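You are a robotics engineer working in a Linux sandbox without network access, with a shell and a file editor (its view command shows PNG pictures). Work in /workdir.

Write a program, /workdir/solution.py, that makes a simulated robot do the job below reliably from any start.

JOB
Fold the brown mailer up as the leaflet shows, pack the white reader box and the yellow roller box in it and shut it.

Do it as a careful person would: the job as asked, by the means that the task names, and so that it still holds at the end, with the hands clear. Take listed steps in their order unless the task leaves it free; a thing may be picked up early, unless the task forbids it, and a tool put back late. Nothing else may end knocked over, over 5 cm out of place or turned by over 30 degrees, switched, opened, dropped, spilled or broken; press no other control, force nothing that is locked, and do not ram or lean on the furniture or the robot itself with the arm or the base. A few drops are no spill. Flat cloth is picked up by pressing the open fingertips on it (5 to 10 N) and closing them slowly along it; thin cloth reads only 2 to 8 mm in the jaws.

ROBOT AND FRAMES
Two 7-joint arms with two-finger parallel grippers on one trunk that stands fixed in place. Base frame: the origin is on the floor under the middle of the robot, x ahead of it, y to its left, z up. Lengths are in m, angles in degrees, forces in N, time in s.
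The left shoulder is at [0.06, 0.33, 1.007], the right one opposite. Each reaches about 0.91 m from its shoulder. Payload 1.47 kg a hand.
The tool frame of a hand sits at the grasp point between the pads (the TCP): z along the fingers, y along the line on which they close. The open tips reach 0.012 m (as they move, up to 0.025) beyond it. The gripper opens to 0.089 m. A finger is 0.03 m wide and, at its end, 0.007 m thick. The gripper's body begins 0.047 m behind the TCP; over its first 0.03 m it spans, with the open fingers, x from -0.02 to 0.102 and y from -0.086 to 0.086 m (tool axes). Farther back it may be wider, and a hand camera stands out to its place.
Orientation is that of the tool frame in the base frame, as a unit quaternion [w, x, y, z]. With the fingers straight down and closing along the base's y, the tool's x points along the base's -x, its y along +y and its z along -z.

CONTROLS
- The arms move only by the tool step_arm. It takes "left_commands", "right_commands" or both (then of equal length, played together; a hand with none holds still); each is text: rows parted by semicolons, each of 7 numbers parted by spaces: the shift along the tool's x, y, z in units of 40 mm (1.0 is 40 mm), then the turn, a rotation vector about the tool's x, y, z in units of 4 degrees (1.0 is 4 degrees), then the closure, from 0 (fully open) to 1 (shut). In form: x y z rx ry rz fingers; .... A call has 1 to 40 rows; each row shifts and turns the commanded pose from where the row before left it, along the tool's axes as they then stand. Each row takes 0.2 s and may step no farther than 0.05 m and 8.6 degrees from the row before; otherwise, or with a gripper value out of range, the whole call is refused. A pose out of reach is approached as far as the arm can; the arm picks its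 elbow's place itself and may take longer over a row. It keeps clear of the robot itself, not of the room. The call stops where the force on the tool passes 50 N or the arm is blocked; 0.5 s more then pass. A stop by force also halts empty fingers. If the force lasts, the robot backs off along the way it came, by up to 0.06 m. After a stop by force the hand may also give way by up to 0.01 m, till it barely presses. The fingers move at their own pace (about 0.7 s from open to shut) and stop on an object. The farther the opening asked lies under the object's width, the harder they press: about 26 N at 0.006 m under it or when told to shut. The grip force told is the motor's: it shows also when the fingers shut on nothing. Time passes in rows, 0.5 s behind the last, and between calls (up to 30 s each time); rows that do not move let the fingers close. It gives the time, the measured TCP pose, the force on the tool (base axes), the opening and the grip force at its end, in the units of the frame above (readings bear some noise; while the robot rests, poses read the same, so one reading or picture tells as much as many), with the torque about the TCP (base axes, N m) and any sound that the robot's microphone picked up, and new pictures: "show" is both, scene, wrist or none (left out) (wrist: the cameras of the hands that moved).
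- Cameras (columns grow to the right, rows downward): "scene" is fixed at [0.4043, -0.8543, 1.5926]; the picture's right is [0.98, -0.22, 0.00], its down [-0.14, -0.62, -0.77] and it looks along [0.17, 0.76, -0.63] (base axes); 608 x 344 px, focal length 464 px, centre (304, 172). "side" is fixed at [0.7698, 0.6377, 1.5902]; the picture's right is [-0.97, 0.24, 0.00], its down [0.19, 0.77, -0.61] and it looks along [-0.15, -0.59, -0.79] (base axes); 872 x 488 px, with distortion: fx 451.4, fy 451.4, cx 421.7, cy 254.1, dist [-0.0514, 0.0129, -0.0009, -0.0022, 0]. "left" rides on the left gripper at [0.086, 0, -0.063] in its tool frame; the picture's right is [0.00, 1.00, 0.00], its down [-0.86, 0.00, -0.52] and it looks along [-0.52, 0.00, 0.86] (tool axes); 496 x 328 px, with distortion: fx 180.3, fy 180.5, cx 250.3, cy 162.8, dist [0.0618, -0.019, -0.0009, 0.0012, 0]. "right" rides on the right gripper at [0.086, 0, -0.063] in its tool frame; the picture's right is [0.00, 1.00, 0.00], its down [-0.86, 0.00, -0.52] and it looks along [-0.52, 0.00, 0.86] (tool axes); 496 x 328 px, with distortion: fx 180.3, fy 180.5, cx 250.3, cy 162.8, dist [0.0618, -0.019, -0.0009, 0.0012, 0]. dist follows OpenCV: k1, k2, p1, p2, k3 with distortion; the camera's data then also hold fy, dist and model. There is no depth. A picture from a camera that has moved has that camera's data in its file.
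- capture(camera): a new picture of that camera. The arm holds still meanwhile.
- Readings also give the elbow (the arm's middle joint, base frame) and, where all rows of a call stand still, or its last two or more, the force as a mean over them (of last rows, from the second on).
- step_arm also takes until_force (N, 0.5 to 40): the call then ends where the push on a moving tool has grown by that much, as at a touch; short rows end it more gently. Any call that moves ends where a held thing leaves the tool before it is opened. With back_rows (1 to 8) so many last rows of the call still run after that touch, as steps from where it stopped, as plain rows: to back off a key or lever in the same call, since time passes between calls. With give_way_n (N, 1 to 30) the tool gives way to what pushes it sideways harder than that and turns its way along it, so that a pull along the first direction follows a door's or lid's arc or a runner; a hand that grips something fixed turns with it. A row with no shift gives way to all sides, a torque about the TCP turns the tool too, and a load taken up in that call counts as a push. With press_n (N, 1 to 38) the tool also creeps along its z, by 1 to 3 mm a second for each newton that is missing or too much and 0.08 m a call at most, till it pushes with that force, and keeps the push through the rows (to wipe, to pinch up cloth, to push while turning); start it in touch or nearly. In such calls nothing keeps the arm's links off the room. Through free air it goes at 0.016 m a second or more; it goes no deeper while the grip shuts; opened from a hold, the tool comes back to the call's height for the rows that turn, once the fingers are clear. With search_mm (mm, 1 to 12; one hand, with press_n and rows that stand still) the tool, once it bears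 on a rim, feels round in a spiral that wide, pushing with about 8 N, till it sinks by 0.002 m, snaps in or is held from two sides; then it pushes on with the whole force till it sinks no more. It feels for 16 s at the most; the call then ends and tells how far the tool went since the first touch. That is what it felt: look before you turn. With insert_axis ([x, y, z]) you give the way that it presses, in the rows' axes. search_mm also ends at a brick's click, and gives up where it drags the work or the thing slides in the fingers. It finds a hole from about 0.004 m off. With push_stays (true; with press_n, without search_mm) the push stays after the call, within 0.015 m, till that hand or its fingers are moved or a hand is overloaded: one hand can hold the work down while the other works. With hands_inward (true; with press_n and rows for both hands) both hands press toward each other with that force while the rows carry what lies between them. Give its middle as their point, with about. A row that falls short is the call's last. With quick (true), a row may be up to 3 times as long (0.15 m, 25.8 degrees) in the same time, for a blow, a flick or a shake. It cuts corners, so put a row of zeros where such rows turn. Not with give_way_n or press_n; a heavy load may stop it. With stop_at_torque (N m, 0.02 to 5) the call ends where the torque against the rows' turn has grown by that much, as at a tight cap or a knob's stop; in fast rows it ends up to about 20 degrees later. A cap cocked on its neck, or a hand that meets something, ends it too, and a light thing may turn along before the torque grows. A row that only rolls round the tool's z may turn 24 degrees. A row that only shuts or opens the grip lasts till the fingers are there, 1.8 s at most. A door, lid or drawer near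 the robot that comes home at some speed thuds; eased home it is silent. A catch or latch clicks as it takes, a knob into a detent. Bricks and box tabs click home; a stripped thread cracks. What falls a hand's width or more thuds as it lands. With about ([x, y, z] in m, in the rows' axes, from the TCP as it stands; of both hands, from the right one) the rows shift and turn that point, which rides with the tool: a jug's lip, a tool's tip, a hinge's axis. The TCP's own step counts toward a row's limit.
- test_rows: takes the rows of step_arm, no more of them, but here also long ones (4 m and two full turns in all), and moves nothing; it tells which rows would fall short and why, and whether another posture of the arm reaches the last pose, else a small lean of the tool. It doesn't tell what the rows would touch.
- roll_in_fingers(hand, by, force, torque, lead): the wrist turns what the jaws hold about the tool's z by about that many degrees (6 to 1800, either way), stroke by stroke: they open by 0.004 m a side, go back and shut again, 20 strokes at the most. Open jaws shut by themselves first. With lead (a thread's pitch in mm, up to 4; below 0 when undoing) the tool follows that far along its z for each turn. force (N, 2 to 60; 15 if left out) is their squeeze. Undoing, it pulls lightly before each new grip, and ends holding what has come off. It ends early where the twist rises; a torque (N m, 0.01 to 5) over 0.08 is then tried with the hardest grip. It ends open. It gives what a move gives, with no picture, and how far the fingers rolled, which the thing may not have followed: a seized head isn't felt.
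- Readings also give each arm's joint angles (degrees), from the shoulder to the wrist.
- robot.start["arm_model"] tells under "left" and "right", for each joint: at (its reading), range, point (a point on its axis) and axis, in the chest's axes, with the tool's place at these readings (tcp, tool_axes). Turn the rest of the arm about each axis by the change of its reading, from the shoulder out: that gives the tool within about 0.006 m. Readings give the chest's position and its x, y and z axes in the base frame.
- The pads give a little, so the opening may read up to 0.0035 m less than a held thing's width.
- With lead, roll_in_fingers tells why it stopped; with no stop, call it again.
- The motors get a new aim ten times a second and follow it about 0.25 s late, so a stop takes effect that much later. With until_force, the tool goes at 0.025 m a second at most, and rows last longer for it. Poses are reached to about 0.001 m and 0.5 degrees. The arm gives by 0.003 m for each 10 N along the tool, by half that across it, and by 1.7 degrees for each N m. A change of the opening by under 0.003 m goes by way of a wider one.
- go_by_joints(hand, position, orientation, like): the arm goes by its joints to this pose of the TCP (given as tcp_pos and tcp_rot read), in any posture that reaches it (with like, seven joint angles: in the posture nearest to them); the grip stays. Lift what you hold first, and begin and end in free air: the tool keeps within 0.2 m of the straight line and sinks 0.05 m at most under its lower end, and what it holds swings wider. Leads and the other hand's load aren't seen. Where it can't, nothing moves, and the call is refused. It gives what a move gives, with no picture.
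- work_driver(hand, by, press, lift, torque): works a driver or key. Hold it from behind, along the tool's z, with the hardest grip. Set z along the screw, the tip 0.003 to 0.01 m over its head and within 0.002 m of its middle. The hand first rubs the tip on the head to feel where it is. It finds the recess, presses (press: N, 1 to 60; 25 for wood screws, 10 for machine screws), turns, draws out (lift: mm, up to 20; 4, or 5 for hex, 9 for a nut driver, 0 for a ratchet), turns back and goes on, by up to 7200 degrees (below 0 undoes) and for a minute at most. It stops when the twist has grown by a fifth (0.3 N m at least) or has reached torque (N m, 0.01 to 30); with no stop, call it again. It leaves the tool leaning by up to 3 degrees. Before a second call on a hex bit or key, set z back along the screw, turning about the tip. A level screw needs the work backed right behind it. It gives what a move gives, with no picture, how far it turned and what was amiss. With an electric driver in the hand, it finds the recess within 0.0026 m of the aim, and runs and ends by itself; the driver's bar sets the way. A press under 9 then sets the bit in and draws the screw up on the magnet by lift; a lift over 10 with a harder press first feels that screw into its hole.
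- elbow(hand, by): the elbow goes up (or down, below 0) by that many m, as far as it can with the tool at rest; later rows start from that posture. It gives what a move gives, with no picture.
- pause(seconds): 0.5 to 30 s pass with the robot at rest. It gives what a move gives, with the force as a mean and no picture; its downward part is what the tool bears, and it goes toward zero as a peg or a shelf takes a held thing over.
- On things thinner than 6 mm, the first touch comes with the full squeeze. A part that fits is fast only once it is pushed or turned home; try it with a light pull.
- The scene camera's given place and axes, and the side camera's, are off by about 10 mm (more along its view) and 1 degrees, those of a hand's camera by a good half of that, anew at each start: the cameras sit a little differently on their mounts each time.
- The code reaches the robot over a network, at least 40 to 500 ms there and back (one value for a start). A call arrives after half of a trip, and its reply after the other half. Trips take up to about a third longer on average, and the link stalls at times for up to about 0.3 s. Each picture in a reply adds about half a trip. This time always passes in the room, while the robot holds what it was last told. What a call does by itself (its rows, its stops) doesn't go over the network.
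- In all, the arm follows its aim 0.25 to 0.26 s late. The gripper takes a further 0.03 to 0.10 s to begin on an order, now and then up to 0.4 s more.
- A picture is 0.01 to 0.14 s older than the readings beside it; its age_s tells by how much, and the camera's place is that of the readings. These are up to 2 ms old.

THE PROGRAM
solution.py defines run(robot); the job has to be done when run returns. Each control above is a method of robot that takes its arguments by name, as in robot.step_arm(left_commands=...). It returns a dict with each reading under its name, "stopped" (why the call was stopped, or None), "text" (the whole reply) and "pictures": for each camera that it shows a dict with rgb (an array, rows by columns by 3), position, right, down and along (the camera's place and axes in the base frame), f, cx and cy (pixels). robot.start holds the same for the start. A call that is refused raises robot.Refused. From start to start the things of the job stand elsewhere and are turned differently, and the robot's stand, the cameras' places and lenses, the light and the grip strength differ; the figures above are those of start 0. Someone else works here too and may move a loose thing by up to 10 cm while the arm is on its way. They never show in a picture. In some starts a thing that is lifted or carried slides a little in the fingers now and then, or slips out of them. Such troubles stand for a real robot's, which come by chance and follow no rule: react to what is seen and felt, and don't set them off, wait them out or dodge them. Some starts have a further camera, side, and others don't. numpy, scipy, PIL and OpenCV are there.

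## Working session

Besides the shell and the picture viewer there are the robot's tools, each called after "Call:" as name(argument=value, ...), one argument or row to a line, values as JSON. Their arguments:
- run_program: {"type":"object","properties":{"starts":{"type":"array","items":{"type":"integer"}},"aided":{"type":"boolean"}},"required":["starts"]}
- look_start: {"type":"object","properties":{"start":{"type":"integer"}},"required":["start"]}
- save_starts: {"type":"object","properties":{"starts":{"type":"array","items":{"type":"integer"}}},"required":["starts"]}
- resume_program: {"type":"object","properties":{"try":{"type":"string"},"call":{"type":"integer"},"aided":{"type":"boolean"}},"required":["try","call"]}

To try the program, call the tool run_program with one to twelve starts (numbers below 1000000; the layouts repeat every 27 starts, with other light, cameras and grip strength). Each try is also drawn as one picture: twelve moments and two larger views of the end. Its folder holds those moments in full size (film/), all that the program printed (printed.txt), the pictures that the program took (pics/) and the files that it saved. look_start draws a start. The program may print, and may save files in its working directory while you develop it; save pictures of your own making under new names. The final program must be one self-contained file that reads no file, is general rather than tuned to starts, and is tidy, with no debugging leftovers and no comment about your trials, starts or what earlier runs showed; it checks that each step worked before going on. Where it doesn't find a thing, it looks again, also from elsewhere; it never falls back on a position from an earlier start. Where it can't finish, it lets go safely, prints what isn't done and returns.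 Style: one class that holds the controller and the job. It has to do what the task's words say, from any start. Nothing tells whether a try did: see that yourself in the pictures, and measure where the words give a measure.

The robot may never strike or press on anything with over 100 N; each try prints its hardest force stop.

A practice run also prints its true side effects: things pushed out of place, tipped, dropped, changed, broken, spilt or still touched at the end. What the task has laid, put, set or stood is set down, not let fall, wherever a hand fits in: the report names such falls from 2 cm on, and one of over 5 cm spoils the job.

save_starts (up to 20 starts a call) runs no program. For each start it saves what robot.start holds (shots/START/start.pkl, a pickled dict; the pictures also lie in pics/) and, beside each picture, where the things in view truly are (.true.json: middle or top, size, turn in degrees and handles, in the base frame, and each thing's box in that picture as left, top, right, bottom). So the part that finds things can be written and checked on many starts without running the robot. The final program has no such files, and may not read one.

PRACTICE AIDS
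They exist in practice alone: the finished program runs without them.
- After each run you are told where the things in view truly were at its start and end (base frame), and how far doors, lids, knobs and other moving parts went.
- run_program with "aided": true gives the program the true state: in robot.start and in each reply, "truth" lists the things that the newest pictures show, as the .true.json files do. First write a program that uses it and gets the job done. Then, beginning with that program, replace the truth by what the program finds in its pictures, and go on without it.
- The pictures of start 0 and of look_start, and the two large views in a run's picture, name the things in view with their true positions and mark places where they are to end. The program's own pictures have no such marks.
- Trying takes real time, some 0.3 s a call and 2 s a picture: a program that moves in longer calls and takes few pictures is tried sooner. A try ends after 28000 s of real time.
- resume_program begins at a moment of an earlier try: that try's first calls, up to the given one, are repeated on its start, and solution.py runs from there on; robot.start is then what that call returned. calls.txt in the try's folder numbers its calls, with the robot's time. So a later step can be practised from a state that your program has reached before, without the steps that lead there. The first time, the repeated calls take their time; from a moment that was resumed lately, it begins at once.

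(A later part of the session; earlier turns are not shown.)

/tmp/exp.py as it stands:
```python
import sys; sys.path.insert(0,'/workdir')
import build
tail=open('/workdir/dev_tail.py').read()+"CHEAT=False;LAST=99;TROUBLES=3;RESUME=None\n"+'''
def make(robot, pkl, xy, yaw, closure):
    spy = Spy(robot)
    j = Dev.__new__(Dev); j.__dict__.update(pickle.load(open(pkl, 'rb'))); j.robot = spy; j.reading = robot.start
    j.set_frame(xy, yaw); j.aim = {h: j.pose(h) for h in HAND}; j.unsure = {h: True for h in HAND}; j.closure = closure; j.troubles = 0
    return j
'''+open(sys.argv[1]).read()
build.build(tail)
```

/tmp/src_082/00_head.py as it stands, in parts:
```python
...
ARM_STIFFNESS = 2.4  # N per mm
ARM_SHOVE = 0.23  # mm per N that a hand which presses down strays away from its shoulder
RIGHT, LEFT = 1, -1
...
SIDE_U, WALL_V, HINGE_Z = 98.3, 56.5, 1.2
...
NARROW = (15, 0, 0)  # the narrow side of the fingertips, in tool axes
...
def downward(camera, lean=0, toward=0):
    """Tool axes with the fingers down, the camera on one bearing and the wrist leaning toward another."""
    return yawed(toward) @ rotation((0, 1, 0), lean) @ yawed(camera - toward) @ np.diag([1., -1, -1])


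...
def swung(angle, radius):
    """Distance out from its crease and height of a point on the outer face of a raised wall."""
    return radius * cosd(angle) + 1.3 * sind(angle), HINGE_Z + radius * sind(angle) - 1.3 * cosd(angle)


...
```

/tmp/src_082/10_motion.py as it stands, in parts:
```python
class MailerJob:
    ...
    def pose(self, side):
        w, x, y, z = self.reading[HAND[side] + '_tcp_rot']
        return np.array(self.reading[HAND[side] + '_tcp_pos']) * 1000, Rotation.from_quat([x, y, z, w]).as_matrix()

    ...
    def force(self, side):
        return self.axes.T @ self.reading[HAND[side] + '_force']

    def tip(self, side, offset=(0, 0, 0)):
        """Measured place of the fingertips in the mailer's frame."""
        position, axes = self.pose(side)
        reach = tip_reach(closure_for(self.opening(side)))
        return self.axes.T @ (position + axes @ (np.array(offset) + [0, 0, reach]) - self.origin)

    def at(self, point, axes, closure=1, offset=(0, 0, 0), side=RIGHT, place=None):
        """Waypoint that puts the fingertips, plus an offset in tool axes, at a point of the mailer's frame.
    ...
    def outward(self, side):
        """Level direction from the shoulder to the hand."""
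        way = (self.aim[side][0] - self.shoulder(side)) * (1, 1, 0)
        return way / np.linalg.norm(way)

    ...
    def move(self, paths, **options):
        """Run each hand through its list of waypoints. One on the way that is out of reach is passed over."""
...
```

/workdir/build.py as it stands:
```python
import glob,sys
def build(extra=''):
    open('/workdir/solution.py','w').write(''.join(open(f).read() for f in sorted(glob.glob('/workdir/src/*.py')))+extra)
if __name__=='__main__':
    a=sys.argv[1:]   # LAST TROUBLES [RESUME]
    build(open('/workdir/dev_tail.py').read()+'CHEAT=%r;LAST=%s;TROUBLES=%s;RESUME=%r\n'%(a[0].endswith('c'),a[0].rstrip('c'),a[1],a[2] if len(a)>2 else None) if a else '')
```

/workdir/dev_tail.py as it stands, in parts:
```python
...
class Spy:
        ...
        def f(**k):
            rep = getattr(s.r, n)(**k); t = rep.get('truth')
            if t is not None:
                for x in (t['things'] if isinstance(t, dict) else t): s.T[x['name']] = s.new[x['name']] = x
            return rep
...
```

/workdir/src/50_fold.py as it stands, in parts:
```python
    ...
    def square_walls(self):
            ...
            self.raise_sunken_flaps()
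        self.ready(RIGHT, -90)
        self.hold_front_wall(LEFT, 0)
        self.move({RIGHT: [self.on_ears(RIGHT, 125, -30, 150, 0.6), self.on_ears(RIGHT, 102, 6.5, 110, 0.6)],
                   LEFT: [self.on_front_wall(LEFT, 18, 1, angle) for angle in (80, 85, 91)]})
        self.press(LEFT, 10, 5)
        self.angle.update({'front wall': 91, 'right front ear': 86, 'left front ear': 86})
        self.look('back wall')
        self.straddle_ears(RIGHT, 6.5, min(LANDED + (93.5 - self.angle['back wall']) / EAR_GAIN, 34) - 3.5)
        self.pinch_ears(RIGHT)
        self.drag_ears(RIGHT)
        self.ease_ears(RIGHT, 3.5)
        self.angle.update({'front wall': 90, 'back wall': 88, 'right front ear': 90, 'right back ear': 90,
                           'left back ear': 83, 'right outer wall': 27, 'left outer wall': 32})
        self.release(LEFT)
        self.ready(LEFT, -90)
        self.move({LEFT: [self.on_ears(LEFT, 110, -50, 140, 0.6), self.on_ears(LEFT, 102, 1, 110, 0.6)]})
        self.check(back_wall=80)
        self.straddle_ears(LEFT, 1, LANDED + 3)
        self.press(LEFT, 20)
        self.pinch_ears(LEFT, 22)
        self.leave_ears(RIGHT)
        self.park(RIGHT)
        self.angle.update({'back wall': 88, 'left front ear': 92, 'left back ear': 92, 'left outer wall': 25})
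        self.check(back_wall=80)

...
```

```bash
cd /workdir; for s in 3005 3010 3003 3008; do grep -E "LOOK.*\*bw|latch|click" runs/094_start$s/log.txt | tail -16 | python -c "
import sys,re
o=[]
for l in sys.stdin:
    if 'LOOK' in l: o.append(re.search(r'\*bw\S+',l).group(0))
    elif 'click' in l: o.append('c%d'%l.count('click'))
    else: o.append(','.join(re.findall(r' ([rl]wt\d\d|[fb]w\d+)',l)))
print(o)"; done; tail -32 runs/094_start3011/log.txt | cut -c1-260
```

```text
['*bw65/64', '*bw61/60', '*bw86/86', '*bw88/87', 'rwt70,fw91', 'rwt81,fw91', 'c2', 'rwt81,fw91', 'rwt81,fw91,bw87', 'fw91,bw87', 'rwt83,lwt71,fw90', 'rwt83,lwt80,fw90', 'c2', 'rwt83,lwt80,fw90', 'rwt83,lwt80,fw90', 'rwt83,fw90,bw85,lwt80']
['*bw64/63', '*bw61/61', '*bw88/86', '*bw89/87', 'rwt71,fw91', 'rwt82,fw91', 'c2', 'rwt82,fw91', 'rwt82,fw91,bw87', 'fw91,bw87', 'rwt83,lwt70,fw89', 'rwt83,lwt81,fw89', 'c2', 'rwt83,lwt81,fw89', 'rwt83,lwt81,fw89', 'rwt83,fw89,bw84']
['*bw65/64', '*bw62/61', '*bw88/86', '*bw88/87', 'rwt79,fw91,bw87', 'rwt80,fw91,bw87', 'c2', 'rwt81,fw91', 'rwt81,fw91,bw87', 'fw91,bw87', 'rwt83,lwt71,fw90', 'rwt83,lwt81,fw90', 'c2', 'rwt83,lwt81,fw90', 'rwt83,lwt81,fw90', 'rwt83,fw90,bw86']
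['*bw66/66', '*bw63/62', '*bw89/', '*bw89/88', 'rwt70,fw91', 'rwt81,fw91', 'c2', 'rwt81,fw91', 'rwt81,fw91,bw88', 'fw91,bw88', 'rwt81,lwt71,fw91', 'rwt81,lwt81,fw91', 'c2', 'rwt81,lwt82,fw91', 'rwt81,lwt82,fw91', 'rwt81,fw91,bw87']
  55.9 hold_flat:954 R [  60.2 -129.8  130.9] 0 F[0.5 0.2 0.8] L [-15.   24.7  11.9] 89 F[ 0.1 -0.1 -0.6] G22,0 
  58.0 hold_flat:955 R [  60.  -130.4  131. ] 0 F[1.3 0.7 0. ] L [-15.2  24.4   6.9] 89 F[-3.4 -2.  36.7] G23,2 
  59.2 hold_flat:955 R [  60.1 -130.3  131. ] 0 F[-0.5  0.3  0.1] L [-16.5  24.3   6.7] 89 F[-1.5  2.6 38.5] G23,2 
  LOOK fold_front_wall:1020 q0.97 err [ 0.8 -0.6] 0.7 at 478 -24 -89.3 tilt 0 
  61.2 lift_front_edge:995 R [  34.  -138.1    0.3] 0 F[ 0.3 -2.5  2.1] L [-16.8  24.3   6.7] 89 F[-1.9  2.1 38.8] G23,2 
  62.0 lift_front_edge:996 R [  34.  -137.8    1.6] 0 F[0.3 0.7 0.4] L [-16.8  24.3   6.7] 89 F[-1.6  1.7 38.5] G23,2 
  62.8 lift_front_edge:996 R [  34.3 -137.8    0.3] 0 F[-0.3 -0.3  1.1] L [-16.8  24.3   6.7] 89 F[-2.2  2.6 38.8] G23,2 
  63.5 lift_front_edge:996 R [  34.3 -138.2    0.5] 0 F[-0.8 -0.2 -0.4] L [-16.8  24.3   6.7] 89 F[-2.9  2.3 38.1] G22,2 
  65.5 lift_front_edge:997 R [  33.9 -131.5    0.6] 0 F[ -0.4 -13.8   6.3] L [-16.8  24.3   6.7] 89 F[-2.8  3.3 37.5] G22,2 
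  66.6 lift_front_edge:1001 R [  34.2 -130.7    0.7] 0 F[ 1.4 -0.3  0.3] L [-15.9  24.5   7.4] 89 F[ 0.1 -1.3  2.7] G23,1  
   !! stopped in row 3 (left hand): the force on the tool passed its limit at 50 N (the readings are from after the stop); the commanded pose is now the measured one
== TROUBLE RuntimeError('the arm was stopped: stopped in row 3 (left hand): the force on the tool passed its limit at 50 N (the readings are from after the stop); the commanded pose is now the measured one')
  67.9 release:944 R [  35.9 -126.    85.2] 0 F[-0.6 -0.1  0.2] L [-15.7  24.6   7.4] 89 F[-0.  -1.1  2.6] G23,1 
  69.7 release:945 R [199.3 -32.  214. ] 0 F[ 0.1 -0.3 -0.2] L [-15.9  24.7   7.3] 89 F[ 0.5 -0.7  3.9] G22,1 
  71.0 release:944 R [199.2 -32.3 213.6] 0 F[-0.1  0.3 -0.3] L [-12.5  32.8 107.1] 89 F[ 0.8  0.4 -0.6] G22,0 
  73.0 release:945 R [199.6 -31.7 213.1] 0 F[-0.6  0.8  0.5] L [-199.8  -27.2  209.7] 89 F[ 0.   0.8 -0.5] G23,0 
  73.8 fold_front_wall:1012 R [199.6 -31.7 213.2] 0 F[-0.2  0.6  1. ] L [-200.3  -27.6  209.7] 89 F[-0.2 -0.4  0.1] G22,0 
  74.6 fold_front_wall:1013 R [199.6 -32.5 210.4] 0 F[-0.4 -0.2  0.5] L [-200.2  -27.6  209.6] 89 F[ 0.1  0.4 -0.2] G22,0 
  77.1 fold_front_wall:1014 R [  59.6 -131.1  130.8] 0 F[ 0.1 -0.2 -0.4] L [-14.1  24.  131. ] 89 F[ 0.3  0.2 -0.6] G23,0 
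  LOOK fold_front_wall:1016 q0.99 err [ 0.5 -1. ] 0.6 at 480 -25 -88.4 tilt 0 *fw0/0
  80.2 hold_flat:954 R [  56.7 -133.8  130.9] 0 F[-0.3  0.6  0.8] L [-15.2  23.1  11.8] 89 F[ 1.5  0.9 -0.1] G23,0 
  82.3 hold_flat:955 R [  56.9 -134.6  131.2] 0 F[ 0.7  0.4 -0.3] L [-14.9  22.9   6.7] 89 F[-2.5 -3.  38.1] G22,2 
  83.5 hold_flat:955 R [  56.9 -134.5  131.2] 0 F[0.7 0.2 0.5] L [-16.2  22.7   6.7] 90 F[-1.   2.8 36.4] G23,2 
  LOOK fold_front_wall:1020 q0.97 err [ 0.8 -0.9] 0.6 at 480 -25 -88.4 tilt 0 
  85.6 lift_front_edge:995 R [  33.9 -137.1    3.3] 0 F[-0.3  0.2  0.1] L [-16.5  22.5   6.7] 90 F[-2.2  1.6 38.2] G23,2 
  87.1 lift_front_edge:996 R [  33.  -136.6    0.4] 0 F[ 1.  -0.   4.7] L [-16.5  22.5   6.7] 90 F[-3.4  1.5 38.6] G22,2 
  87.9 lift_front_edge:996 R [  33.9 -137.1    0.4] 0 F[-1.1  1.3  2. ] L [-16.5  22.5   6.7] 90 F[-2.5  1.5 38.3] G23,2 
  88.6 lift_front_edge:996 R [  35.  -137.9    0.4] 0 F[-1.2  1.9  2.5] L [-16.5  22.5   6.7] 90 F[-2.8  1.5 38.4] G22,2 
  90.6 lift_front_edge:997 R [  35.1 -131.7    0.5] 0 F[  0.9 -15.5  11.2] L [-16.6  22.5   6.7] 90 F[-2.5  2.  38.6] G22,2 
  91.7 lift_front_edge:1001 R [  36.6 -130.3    1.7] 0 F[0.5 0.3 0.1] L [-16.2  24.4   7.5] 89 F[ 0.7 -1.3  3.1] G23,1 fw1 
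   !! stopped in row 3 (left hand): the force on the tool passed its limit at 50 N (the readings are from after the stop); the commanded pose is now the measured one
== TROUBLE RuntimeError('the arm was stopped: stopped in row 3 (left hand): the force on the tool passed its limit at 50 N (the readings are from after the stop); the commanded pose is now the measured one')
```

```bash
cd /workdir; grep -E "lift_front_edge|TROUBLE|hold_flat|!!" runs/082_start3011/log.txt | head -36 | cut -c1-200; grep -n " 6[3-6]\.[0-9] s" runs/094_start3011/calls.txt; for s in 3005 3010 3003 3008; do grep -E "lift_front_edge:(997|1001)" runs/094_start$s/log.txt | cut -c1-200; done
```

```text
  57.1 hold_flat:954 R [  60.1 -129.4  130.8] 0 F[0.5 0.5 0.5] L [-15.8  24.2  10.5] 89 F[-0.7 -0.2  0.9] G22,0 
  59.3 hold_flat:955 R [  60.  -130.   131.1] 0 F[1.3 0.7 0. ] L [-15.3  24.7   7. ] 90 F[-4.2 -1.4 38.8] G23,2 
  60.4 hold_flat:955 R [  60.  -130.1  131.3] 0 F[-0.5  0.1  0.9] L [-16.6  24.8   6.7] 90 F[ 0.1  3.6 37.6] G23,2 
  62.5 lift_front_edge:995 R [  33.8 -138.9    1.3] 0 F[ 0.1 -0.9  0.3] L [-17.   24.6   6.7] 90 F[-0.4  3.6 36.1] G23,2 
  63.2 lift_front_edge:996 R [  33.7 -138.     1.9] 0 F[-0.4 -0.2  0. ] L [-17.   24.6   6.7] 90 F[-1.3  2.8 36.4] G22,2 
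  64.0 lift_front_edge:996 R [  33.3 -138.7    0.4] 0 F[-1.2 -0.7  2. ] L [-17.   24.6   6.7] 90 F[-0.5  3.4 37.2] G23,2 
  64.8 lift_front_edge:996 R [  33.7 -138.6    0.4] 0 F[-1.5  0.3  2.1] L [-17.   24.6   6.7] 90 F[-0.4  3.9 37.2] G23,3 
  66.7 lift_front_edge:997 R [  34.7 -131.6    0.6] 0 F[  2.1 -15.8  11.3] L [-17.   24.6   6.7] 90 F[-0.8  4.2 36. ] G22,3 
  70.6 lift_front_edge:1001 R [  35.3 -106.1   50.3] 0 F[  1.3 -10.5   5.9] L [-17.   25.    6.7] 90 F[-0.5  2.7 37. ] G22,2 fw54
  71.4 lift_front_edge:1001 R [  35.5 -110.6   64.4] 0 F[0.3 0.1 0.5] L [-17.   25.    6.7] 90 F[-1.1  3.8 37.4] G23,2 fw23
  73.1 lift_front_edge:1003 R [  32.9 -160.9   87.6] 0 F[-1.   0.4  0.2] L [-17.1  25.    6.6] 90 F[-0.7  4.2 36. ] G23,2 fw23
   !! stopped in row 8 (right hand): the force on the tool passed its limit at 50 N (the readings are from after the stop); the commanded pose is now the measured one
== TROUBLE RuntimeError('the arm was stopped: stopped in row 8 (right hand): the force on the tool passed its limit at 50 N (the readings are from after the stop); the commanded pose is now the measur
  89.7 hold_flat:954 R [  56.8 -129.   132.6] 0 F[-0.1  0.5 -0.6] L [-16.   23.7  12.4] 89 F[ 0.6 -0.1  0.4] G23,0 fw23
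  91.9 hold_flat:955 R [  56.7 -129.6  132.9] 0 F[-0.1  0.1  1.2] L [-15.5  23.9   7.1] 90 F[-4.4 -2.6 38.8] G23,2 fw23
  93.1 hold_flat:955 R [  56.7 -129.5  132.8] 0 F[ 0.2 -0.2  0.7] L [-16.4  23.7   6.5] 90 F[-0.8  2.1 37.5] G22,3 fw23
 108.0 hold_flat:954 R [199.  -33.2 210.2] 0 F[-0.2  0.1 -0.6] L [-29.4  93.1  10.3] 89 F[ 0.1 -1.1 -0.9] G22,0 fw72 lfe-4
 110.2 hold_flat:955 R [199.  -33.7 210.4] 0 F[ 0.4 -0.   0.8] L [-29.1  93.9   6.5] 89 F[-3.2 -4.5 29.3] G23,2 fw72 lfe-4
 132.5 hold_flat:954 R [ 49.7 -61.7  19.7] 2 F[-0.4  0.2  4.7] L [-204.2    0.5    8.1] 71 F[0.9 0.2 0.7] G25,0 fw75 rfe-4 lfe-4 bw18
 134.6 hold_flat:955 R [ 49.7 -61.8  19.7] 2 F[-0.6 -1.   5.2] L [-203.1    0.7    3.4] 74 F[-0.4 -1.8 24.2] G25,12 fw75 rfe-4 lfe-4 bw18
   !! heard: click, click
   !! heard: click, click
   !! stopped in row 1 (right hand): the force on the tool changed by as much as was asked; the commanded pose now lies on the row's line, as far along as the tool got
   !! stopped in row 1 (left hand): the force on the tool changed by as much as was asked; the commanded pose now lies on the row's line, as far along as the tool got
   !! stopped in row 2 (left hand): the force on the tool passed its limit at 50 N (the readings are from after the stop); the commanded pose is now the measured one
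== TROUBLE RuntimeError('the arm was stopped: stopped in row 2 (left hand): the force on the tool passed its limit at 50 N (the readings are from after the stop); the commanded pose is now the measure
40:40 63.5 s step_arm
41:41 65.5 s step_arm
42:42 66.6 s step_arm
  67.4 lift_front_edge:997 R [  35.2 -131.1    0.6] 0 F[  0.1 -14.4   6.3] L [-16.1  23.6   6.7] 90 F[-0.8  4.5 36.3] G22,2 
  71.2 lift_front_edge:1001 R [  35.8 -106.8   48.9] 0 F[  5.3 -10.7   7.7] L [-16.3  23.9   6.7] 90 F[-2.4  4.4 37. ] G22,2 fw53
  72.1 lift_front_edge:1001 R [  33.6 -110.8   61.1] 0 F[-0.5 -0.1  0.1] L [-16.3  24.    6.7] 90 F[-2.1  3.2 36.6] G20,3 fw22
  72.0 lift_front_edge:997 R [  34.7 -131.1    0.4] 0 F[ -0.  -13.8   6.1] L [-17.8  25.9   6.7] 89 F[-0.9  4.  36.3] G14,0 
  75.8 lift_front_edge:1001 R [  35.3 -106.7   49.6] 0 F[  2.3 -12.5   8.6] L [-17.9  26.3   6.6] 89 F[-0.3  2.9 35. ] G14,1 fw53
  76.5 lift_front_edge:1001 R [  33.9 -110.    60.1] 0 F[-0.5  0.2 -0.1] L [-17.9  26.3   6.6] 89 F[-0.3  3.3 36.5] G12,1 fw22
  73.6 lift_front_edge:997 R [  36.  -132.1    0.6] 0 F[  3.1 -15.5   5.3] L [-16.2  23.2   6.6] 90 F[ 0.5  2.6 36.7] G22,1 
  77.4 lift_front_edge:1001 R [  35.8 -106.    51. ] 0 F[ 3.9 -9.7  8.4] L [-16.3  23.4   6.5] 90 F[-1.3  3.6 37.5] G22,2 fw56
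  78.2 lift_front_edge:1001 R [  35.9 -109.5   60.4] 0 F[-0.3  0.4  0.8] L [-16.2  23.4   6.6] 90 F[-0.3  3.1 36.5] G23,2 fw24
  84.1 lift_front_edge:997 R [  34.7 -130.3    0.4] 0 F[  2.9 -14.3   5. ] L [-16.3  25.3   6.5] 90 F[-2.1  2.7 38.6] G22,2 
  88.1 lift_front_edge:1001 R [  34.5 -103.2   48.4] 0 F[ 0.6 -5.8  2.2] L [-16.3  25.6   6.5] 90 F[-0.4  2.2 37.8] G22,2 fw58
  89.2 lift_front_edge:1001 R [  36.4 -109.2   61.4] 0 F[ 0.1  0.1 -0.4] L [-16.3  25.6   6.5] 90 F[-1.   1.9 37.8] G23,1 fw25
```

```bash
cd /workdir; sed -i 's|/ EAR_GAIN, 34) - 3.5)|/ EAR_GAIN, 33))|; s|self.check(back_wall=80)|self.check(back_wall=83)|' src/50_fold.py; grep -n "back_wall=8\|EAR_GAIN" src/*.py; cat > /tmp/e1.py <<'EOF'
def run(robot):
    print(robot.start['text'][:1500])
    j = make(robot, '/workdir/runs/094_start3011/stage1.pkl', (478.5, -24.3), -89.3, {RIGHT: 1, LEFT: 0})
    p, a = j.pose(RIGHT); f = np.array(robot.start['right_force'])
    j.aim[RIGHT] = (p - (f / ARM_STIFFNESS + ARM_SHOVE * f[2] * j.outward(RIGHT)), a)
    def at_edge(out, z):
        return j.at((35, -WALL_V - out, z), downward(90, 1, 90), 1, NARROW)
    radius = -WALL_V - j.tip(RIGHT, NARROW)[1]
    print(radius)
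    for angle in range(3, 25, 3):
        j.move({RIGHT: [at_edge(*swung(angle, min(radius, 61) - 9 + angle / 14))]})
        print(angle, j.tip(RIGHT, NARROW), j.force(RIGHT), j.force(LEFT), j.reading['left_moment'], j.reading['left_joint angles'], j.reading['left_elbow'], j.reading['right_elbow'])
EOF
python /tmp/exp.py /tmp/e1.py
```

```text
src/00_head.py:31:EAR_GAIN = 1.1  # degrees that a wall rises for each mm that the tip of its ear goes down
src/50_fold.py:334:        self.straddle_ears(RIGHT, 6.5, min(LANDED + (93.5 - self.angle['back wall']) / EAR_GAIN, 33))
src/50_fold.py:343:        self.check(back_wall=83)
src/50_fold.py:350:        self.check(back_wall=83)
```

Call:
resume_program(
  try="094_start3011",
  call=41,
  aided=true,
)

```text
start 3011: the program ran to its end; ended at 72 s after 8 calls; force stops 0; side effects: spares is still touched; spares front is still touched; picture: runs/095_start3011/film.png
truly, at the start (base frame, m): brown mailer middle [0.469, -0.015, 0.741], turned -110.0 degrees; white reader box middle [0.589, -0.269, 0.749], turned -141.0 degrees; brown mailer inside top [0.472, -0.016, 0.743], turned -110.0 degrees; yellow roller box middle [0.705, 0.291, 0.749], turned -120.0 degrees; brown mailer right lid wing middle [0.595, -0.176, 0.741], turned to 0.0 degrees (shut 90.0, open 0.0); brown mailer right back ear middle [0.509, -0.157, 0.741], turned to 0.0 degrees (shut 90.0, open 0.0); blue battery middle [0.585, -0.372, 0.749], turned -95.0 degrees; green display box middle [0.433, -0.33, 0.749], turned -118.0 degrees; brown mailer right inner wall middle [0.403, -0.2, 0.741], turned to 0.0 degrees (shut 90.0, open 0.0); brown mailer right wall top middle [0.414, -0.168, 0.741], turned to 0.0 degrees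 (shut 90.0, open 0.0); brown mailer right outer wall middle [0.425, -0.136, 0.741], turned to -0.0 degrees (shut 90.0, open 0.0); red keypad box middle [0.445, 0.287, 0.749], turned -59.0 degrees; brown mailer lid middle [0.631, -0.073, 0.741], turned to -0.0 degrees (shut 90.0, open 0.0); brown mailer back wall middle [0.551, -0.044, 0.741], turned to -0.0 degrees (shut 90.0, open 0.0); brown mailer left front ear middle [0.428, 0.127, 0.741], turned to -0.0 degrees (shut 90.0, open 0.0); brown mailer left inner wall middle [0.534, 0.17, 0.741], turned to 0.0 degrees (shut 90.0, open 0.0)
truly, at the end (base frame, m): brown mailer middle [0.481, -0.024, 0.741], turned -89.0 degrees; white reader box middle [0.589, -0.269, 0.749], turned -141.0 degrees; brown mailer inside top [0.485, -0.024, 0.743], turned -89.0 degrees; yellow roller box middle [0.705, 0.291, 0.749], turned -120.0 degrees; brown mailer front wall middle [0.396, -0.026, 0.752], turned to 19.3 degrees (shut 90.0, open 0.0); brown mailer back wall middle [0.568, -0.022, 0.742], turned to 0.1 degrees (shut 90.0, open 0.0); brown mailer right front ear middle [0.399, -0.146, 0.751], turned to 0.2 degrees (shut 90.0, open 0.0); brown mailer left outer wall middle [0.478, 0.105, 0.742], turned to 0.0 degrees (shut 90.0, open 0.0); brown mailer left back ear middle [0.564, 0.098, 0.742], turned to 0.0 degrees (shut 90.0, open 0.0); brown mailer lid middle [0.653, -0.021, 0.742], turned to -0.1 degrees (shut 90.0, open 0.0); brown mailer left wall top middle [0.477, 0.139, 0.742], turned to 0.0 degrees (shut 90.0, open 0.0); brown mailer right outer wall middle [0.483, -0.153, 0.742], turned to 0.3 degrees (shut 90.0, open 0.0); brown mailer left front ear middle [0.394, 0.094, 0.751], turned to 0.0 degrees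 (shut 90.0, open 0.0); brown mailer right back ear middle [0.569, -0.142, 0.742], turned to 0.1 degrees (shut 90.0, open 0.0); brown mailer left lid wing middle [0.652, 0.089, 0.742], turned to 0.0 degrees (shut 90.0, open 0.0); brown mailer left inner wall middle [0.477, 0.172, 0.742], turned to 0.0 degrees (shut 90.0, open 0.0)
truly, parts that move: brown mailer right lid wing turns from 90 (shut) to 0 (open) degrees: 0 at the start, 0 to 0 on the way, -0 at the end; brown mailer right back ear turns from 90 (shut) to 0 (open) degrees: 0 at the start, 0 to 0.1 on the way, 0.1 at the end; brown mailer right inner wall turns from 90 (shut) to 0 (open) degrees: 0 at the start, 0 to 0 on the way, 0 at the end; brown mailer right wall top turns from 90 (shut) to 0 (open) degrees: 0 at the start, 0 to 0 on the way, 0 at the end; brown mailer right outer wall turns from 90 (shut) to 0 (open) degrees: -0 at the start, -0 to 0.3 on the way, 0.3 at the end; brown mailer lid turns from 90 (shut) to 0 (open) degrees: -0 at the start, -0.1 to -0 on the way, -0.1 at the end; brown mailer back wall turns from 90 (shut) to 0 (open) degrees: -0 at the start, -0 to 0.1 on the way, 0.1 at the end; brown mailer left front ear turns from 90 (shut) to 0 (open) degrees: -0 at the start, -0 to -0 on the way, 0 at the end
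clock: 65.5
left_tcp_pos: [0.5059, -0.0068, 0.7577]
left_tcp_rot: [0.006, 0.989, 0.005, -0.149]
left_force: [3.9, 1.7, 38.0]
left_mean force: [2.43, 2.03, 37.66]
left_still pressing with: 38
left_moment: [0.42, -0.47, -0.05]
left_opening: 0.0897
left_grip_force: 2.5
left_joint angles: [29.2, 43.2, 5.3, 89.2, 7.2, 62.0, 29.9]
left_elbow: [0.2667, 0.2077, 1.1827]
right_tcp_pos: [0.3481, -0.0589, 0.7647]
right_tcp_rot: [0.004, 1.0, 0.007, -0.013]
right_force: [-15.0, 0.0, 7.2]
right_mean force: [-11.58, 0.18, 5.75]
right_moment: [0.06, 0.23, 0.0]
right_opening: 0.0002
right_grip_force: 22.1
right_joint angles: [24.6, 11.1, 17.5, 143.1, -5.7, 28.0, 46.1]
right_elbow: [0.1512, -0.2729, 1.2882]
right joints allow a turn about the tool's z of: [140.0, -260.0]
chest position: [-0.001, 0.0001, 1.0069]
chest axes: [[1.0, 0.0, 0.001], [0.0, 1.0, -0.0001], [-0.001, 0.0001, 1.0]]
59.949072186664566
3 [  34.4 -115.1    0.3] [ -1.7 -15.6   0.5] [-2.5  2.7 37.4] [0.23, -0.46, 0.14] [29.1, 43.1, 5.3, 89.3, 7.4, 61.8, 29.9] [0.2659, 0.2101, 1.1851] [0.1486, -0.2713, 1.2838]
6 [  34.6 -115.     4.6] [ -2.6 -14.6  -0.8] [-3.1  1.8 38.9] [0.21, -0.46, 0.1] [28.9, 43.0, 5.4, 89.5, 7.5, 61.6, 29.8] [0.2659, 0.2101, 1.1851] [0.1455, -0.2736, 1.289]
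9 [  34.8 -114.7    7. ] [ -1.5 -15.1  -1. ] [-3.   2.8 37.4] [0.19, -0.47, 0.14] [28.9, 43.0, 5.4, 89.6, 7.5, 61.6, 29.8] [0.265, 0.2103, 1.1843] [0.1449, -0.2728, 1.2895]
12 [  35.  -114.2    9.1] [ -0.5 -13.6  -1.4] [-4.2  2.8 37.5] [0.26, -0.44, 0.18] [28.9, 43.0, 5.4, 89.6, 7.6, 61.6, 29.8] [0.2644, 0.2123, 1.1875] [0.1421, -0.2762, 1.2887]
15 [  34.8 -114.    11.8] [  0.2 -15.2  -1.3] [-3.9  2.2 37.4] [0.24, -0.44, 0.17] [28.9, 43.0, 5.4, 89.6, 7.6, 61.6, 29.8] [0.2644, 0.2123, 1.1875] [0.1416, -0.2778, 1.2896]
18 [  34.9 -113.3   13.9] [ -0.4 -14.1  -0.7] [-3.4  2.1 37.8] [0.21, -0.42, 0.19] [28.9, 43.0, 5.4, 89.6, 7.6, 61.6, 29.8] [0.2644, 0.2123, 1.1875] [0.1406, -0.273, 1.2897]
21 [  35.1 -112.5   16.9] [ -0.7 -15.   -0.5] [-3.3  2.9 37.5] [0.22, -0.46, 0.18] [28.9, 43.0, 5.4, 89.6, 7.6, 61.6, 29.8] [0.2644, 0.2123, 1.1875] [0.1381, -0.2774, 1.2905]
24 [  35.1 -111.4   20.2] [  0.3 -12.6   0. ] [-3.   3.1 38.8] [0.22, -0.46, 0.16] [28.9, 43.0, 5.4, 89.6, 7.6, 61.6, 29.9] [0.2644, 0.2123, 1.1875] [0.1359, -0.2791, 1.2903]
```

```bash
cd /workdir; cat > /tmp/e1.py <<'EOF'
def run(robot):
    j = make(robot, '/workdir/runs/094_start3011/stage1.pkl', (478.5, -24.3), -89.3, {RIGHT: 1, LEFT: 0})
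    p, a = j.pose(RIGHT); f = np.array(robot.start['right_force'])
    j.aim[RIGHT] = (p - (f / ARM_STIFFNESS + ARM_SHOVE * f[2] * j.outward(RIGHT)), a)
    def at_edge(out, z):
        return j.at((35, -WALL_V - out, z), downward(90, 1, 90), 1, NARROW)
    radius = -WALL_V - j.tip(RIGHT, NARROW)[1]
    try:
        j.move({RIGHT: [at_edge(*swung(angle, min(radius, 61) - 9 + angle / 14)) for angle in (*range(3, 25, 3), *range(28, 57, 4))]})
    except RuntimeError as e: print(e)
    print(j.reading['text'])
EOF
python /tmp/exp.py /tmp/e1.py
```

```text
(no output)
```

Call:
resume_program(
  try="094_start3011",
  call=41,
  aided=true,
)

```text
start 3011: the program ran to its end; ended at 69 s after 1 calls; force stops 0; side effects: spares is still touched; spares front is still touched; picture: runs/096_start3011/film.png
truly, at the start (base frame, m): brown mailer middle [0.469, -0.015, 0.741], turned -110.0 degrees; white reader box middle [0.589, -0.269, 0.749], turned -141.0 degrees; brown mailer inside top [0.472, -0.016, 0.743], turned -110.0 degrees; yellow roller box middle [0.705, 0.291, 0.749], turned -120.0 degrees; brown mailer right lid wing middle [0.595, -0.176, 0.741], turned to 0.0 degrees (shut 90.0, open 0.0); brown mailer right back ear middle [0.509, -0.157, 0.741], turned to 0.0 degrees (shut 90.0, open 0.0); blue battery middle [0.585, -0.372, 0.749], turned -95.0 degrees; green display box middle [0.433, -0.33, 0.749], turned -118.0 degrees; brown mailer right inner wall middle [0.403, -0.2, 0.741], turned to 0.0 degrees (shut 90.0, open 0.0); brown mailer right wall top middle [0.414, -0.168, 0.741], turned to 0.0 degrees (shut 90.0, open 0.0); brown mailer right outer wall middle [0.425, -0.136, 0.741], turned to -0.0 degrees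 (shut 90.0, open 0.0); red keypad box middle [0.445, 0.287, 0.749], turned -59.0 degrees; brown mailer lid middle [0.631, -0.073, 0.741], turned to -0.0 degrees (shut 90.0, open 0.0); brown mailer back wall middle [0.551, -0.044, 0.741], turned to -0.0 degrees (shut 90.0, open 0.0); brown mailer left front ear middle [0.428, 0.127, 0.741], turned to -0.0 degrees (shut 90.0, open 0.0); brown mailer left inner wall middle [0.534, 0.17, 0.741], turned to 0.0 degrees (shut 90.0, open 0.0)
truly, at the end (base frame, m): brown mailer middle [0.481, -0.024, 0.741], turned -89.0 degrees; white reader box middle [0.589, -0.269, 0.749], turned -141.0 degrees; brown mailer inside top [0.485, -0.024, 0.743], turned -89.0 degrees; yellow roller box middle [0.705, 0.291, 0.749], turned -120.0 degrees; brown mailer back wall middle [0.568, -0.022, 0.742], turned to 0.1 degrees (shut 90.0, open 0.0); brown mailer front wall middle [0.406, -0.025, 0.766], turned to 53.6 degrees (shut 90.0, open 0.0); brown mailer right front ear middle [0.409, -0.145, 0.765], turned to 0.2 degrees (shut 90.0, open 0.0); brown mailer left outer wall middle [0.478, 0.105, 0.741], turned to 0.0 degrees (shut 90.0, open 0.0); brown mailer left back ear middle [0.564, 0.098, 0.742], turned to 0.0 degrees (shut 90.0, open 0.0); brown mailer left front ear middle [0.404, 0.094, 0.765], turned to 0.0 degrees (shut 90.0, open 0.0); brown mailer lid middle [0.653, -0.02, 0.742], turned to -0.0 degrees (shut 90.0, open 0.0); brown mailer left wall top middle [0.477, 0.139, 0.742], turned to 0.0 degrees (shut 90.0, open 0.0); brown mailer right outer wall middle [0.483, -0.153, 0.742], turned to 0.3 degrees (shut 90.0, open 0.0); brown mailer right back ear middle [0.569, -0.142, 0.742], turned to 0.1 degrees (shut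 90.0, open 0.0); brown mailer left lid wing middle [0.652, 0.089, 0.742], turned to 0.0 degrees (shut 90.0, open 0.0); brown mailer left inner wall middle [0.477, 0.172, 0.742], turned to 0.0 degrees (shut 90.0, open 0.0)
truly, parts that move: brown mailer right lid wing turns from 90 (shut) to 0 (open) degrees: 0 at the start, 0 to 0 on the way, 0 at the end; brown mailer right back ear turns from 90 (shut) to 0 (open) degrees: 0 at the start, 0 to 0.1 on the way, 0.1 at the end; brown mailer right inner wall turns from 90 (shut) to 0 (open) degrees: 0 at the start, 0 to 0 on the way, 0 at the end; brown mailer right wall top turns from 90 (shut) to 0 (open) degrees: 0 at the start, 0 to 0 on the way, 0 at the end; brown mailer right outer wall turns from 90 (shut) to 0 (open) degrees: -0 at the start, -0 to 0.3 on the way, 0.3 at the end; brown mailer lid turns from 90 (shut) to 0 (open) degrees: -0 at the start, -0 to -0 on the way, -0 at the end; brown mailer back wall turns from 90 (shut) to 0 (open) degrees: -0 at the start, -0 to 0.1 on the way, 0.1 at the end; brown mailer left front ear turns from 90 (shut) to 0 (open) degrees: -0 at the start, -0 to -0 on the way, 0 at the end
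clock: 69.3
left_tcp_pos: [0.5065, -0.0064, 0.7577]
left_tcp_rot: [0.009, 0.989, 0.009, -0.149]
left_force: [3.5, 2.3, 37.8]
left_still pressing with: 38
left_moment: [0.29, -0.43, 0.21]
left_opening: 0.09
left_grip_force: 2.6
left_joint angles: [28.9, 43.1, 5.3, 89.5, 7.6, 61.6, 29.9]
left_elbow: [0.2694, 0.2093, 1.1824]
right_tcp_pos: [0.3736, -0.0604, 0.814]
right_tcp_rot: [0.001, 1.0, 0.005, -0.006]
right_force: [-10.6, -1.0, 7.3]
right_moment: [-0.05, 0.14, 0.02]
right_opening: 0.0002
right_grip_force: 21.8
right_joint angles: [22.7, 5.3, 17.6, 139.3, -2.0, 36.3, 41.3]
right_elbow: [0.126, -0.2856, 1.2943]
right joints allow a turn about the tool's z of: [130.0, -220.0]
chest position: [-0.0009, 0.0001, 1.0069]
chest axes: [[1.0, 0.0, 0.0009], [0.0, 1.0, -0.0001], [-0.0009, 0.0001, 1.0]]
```

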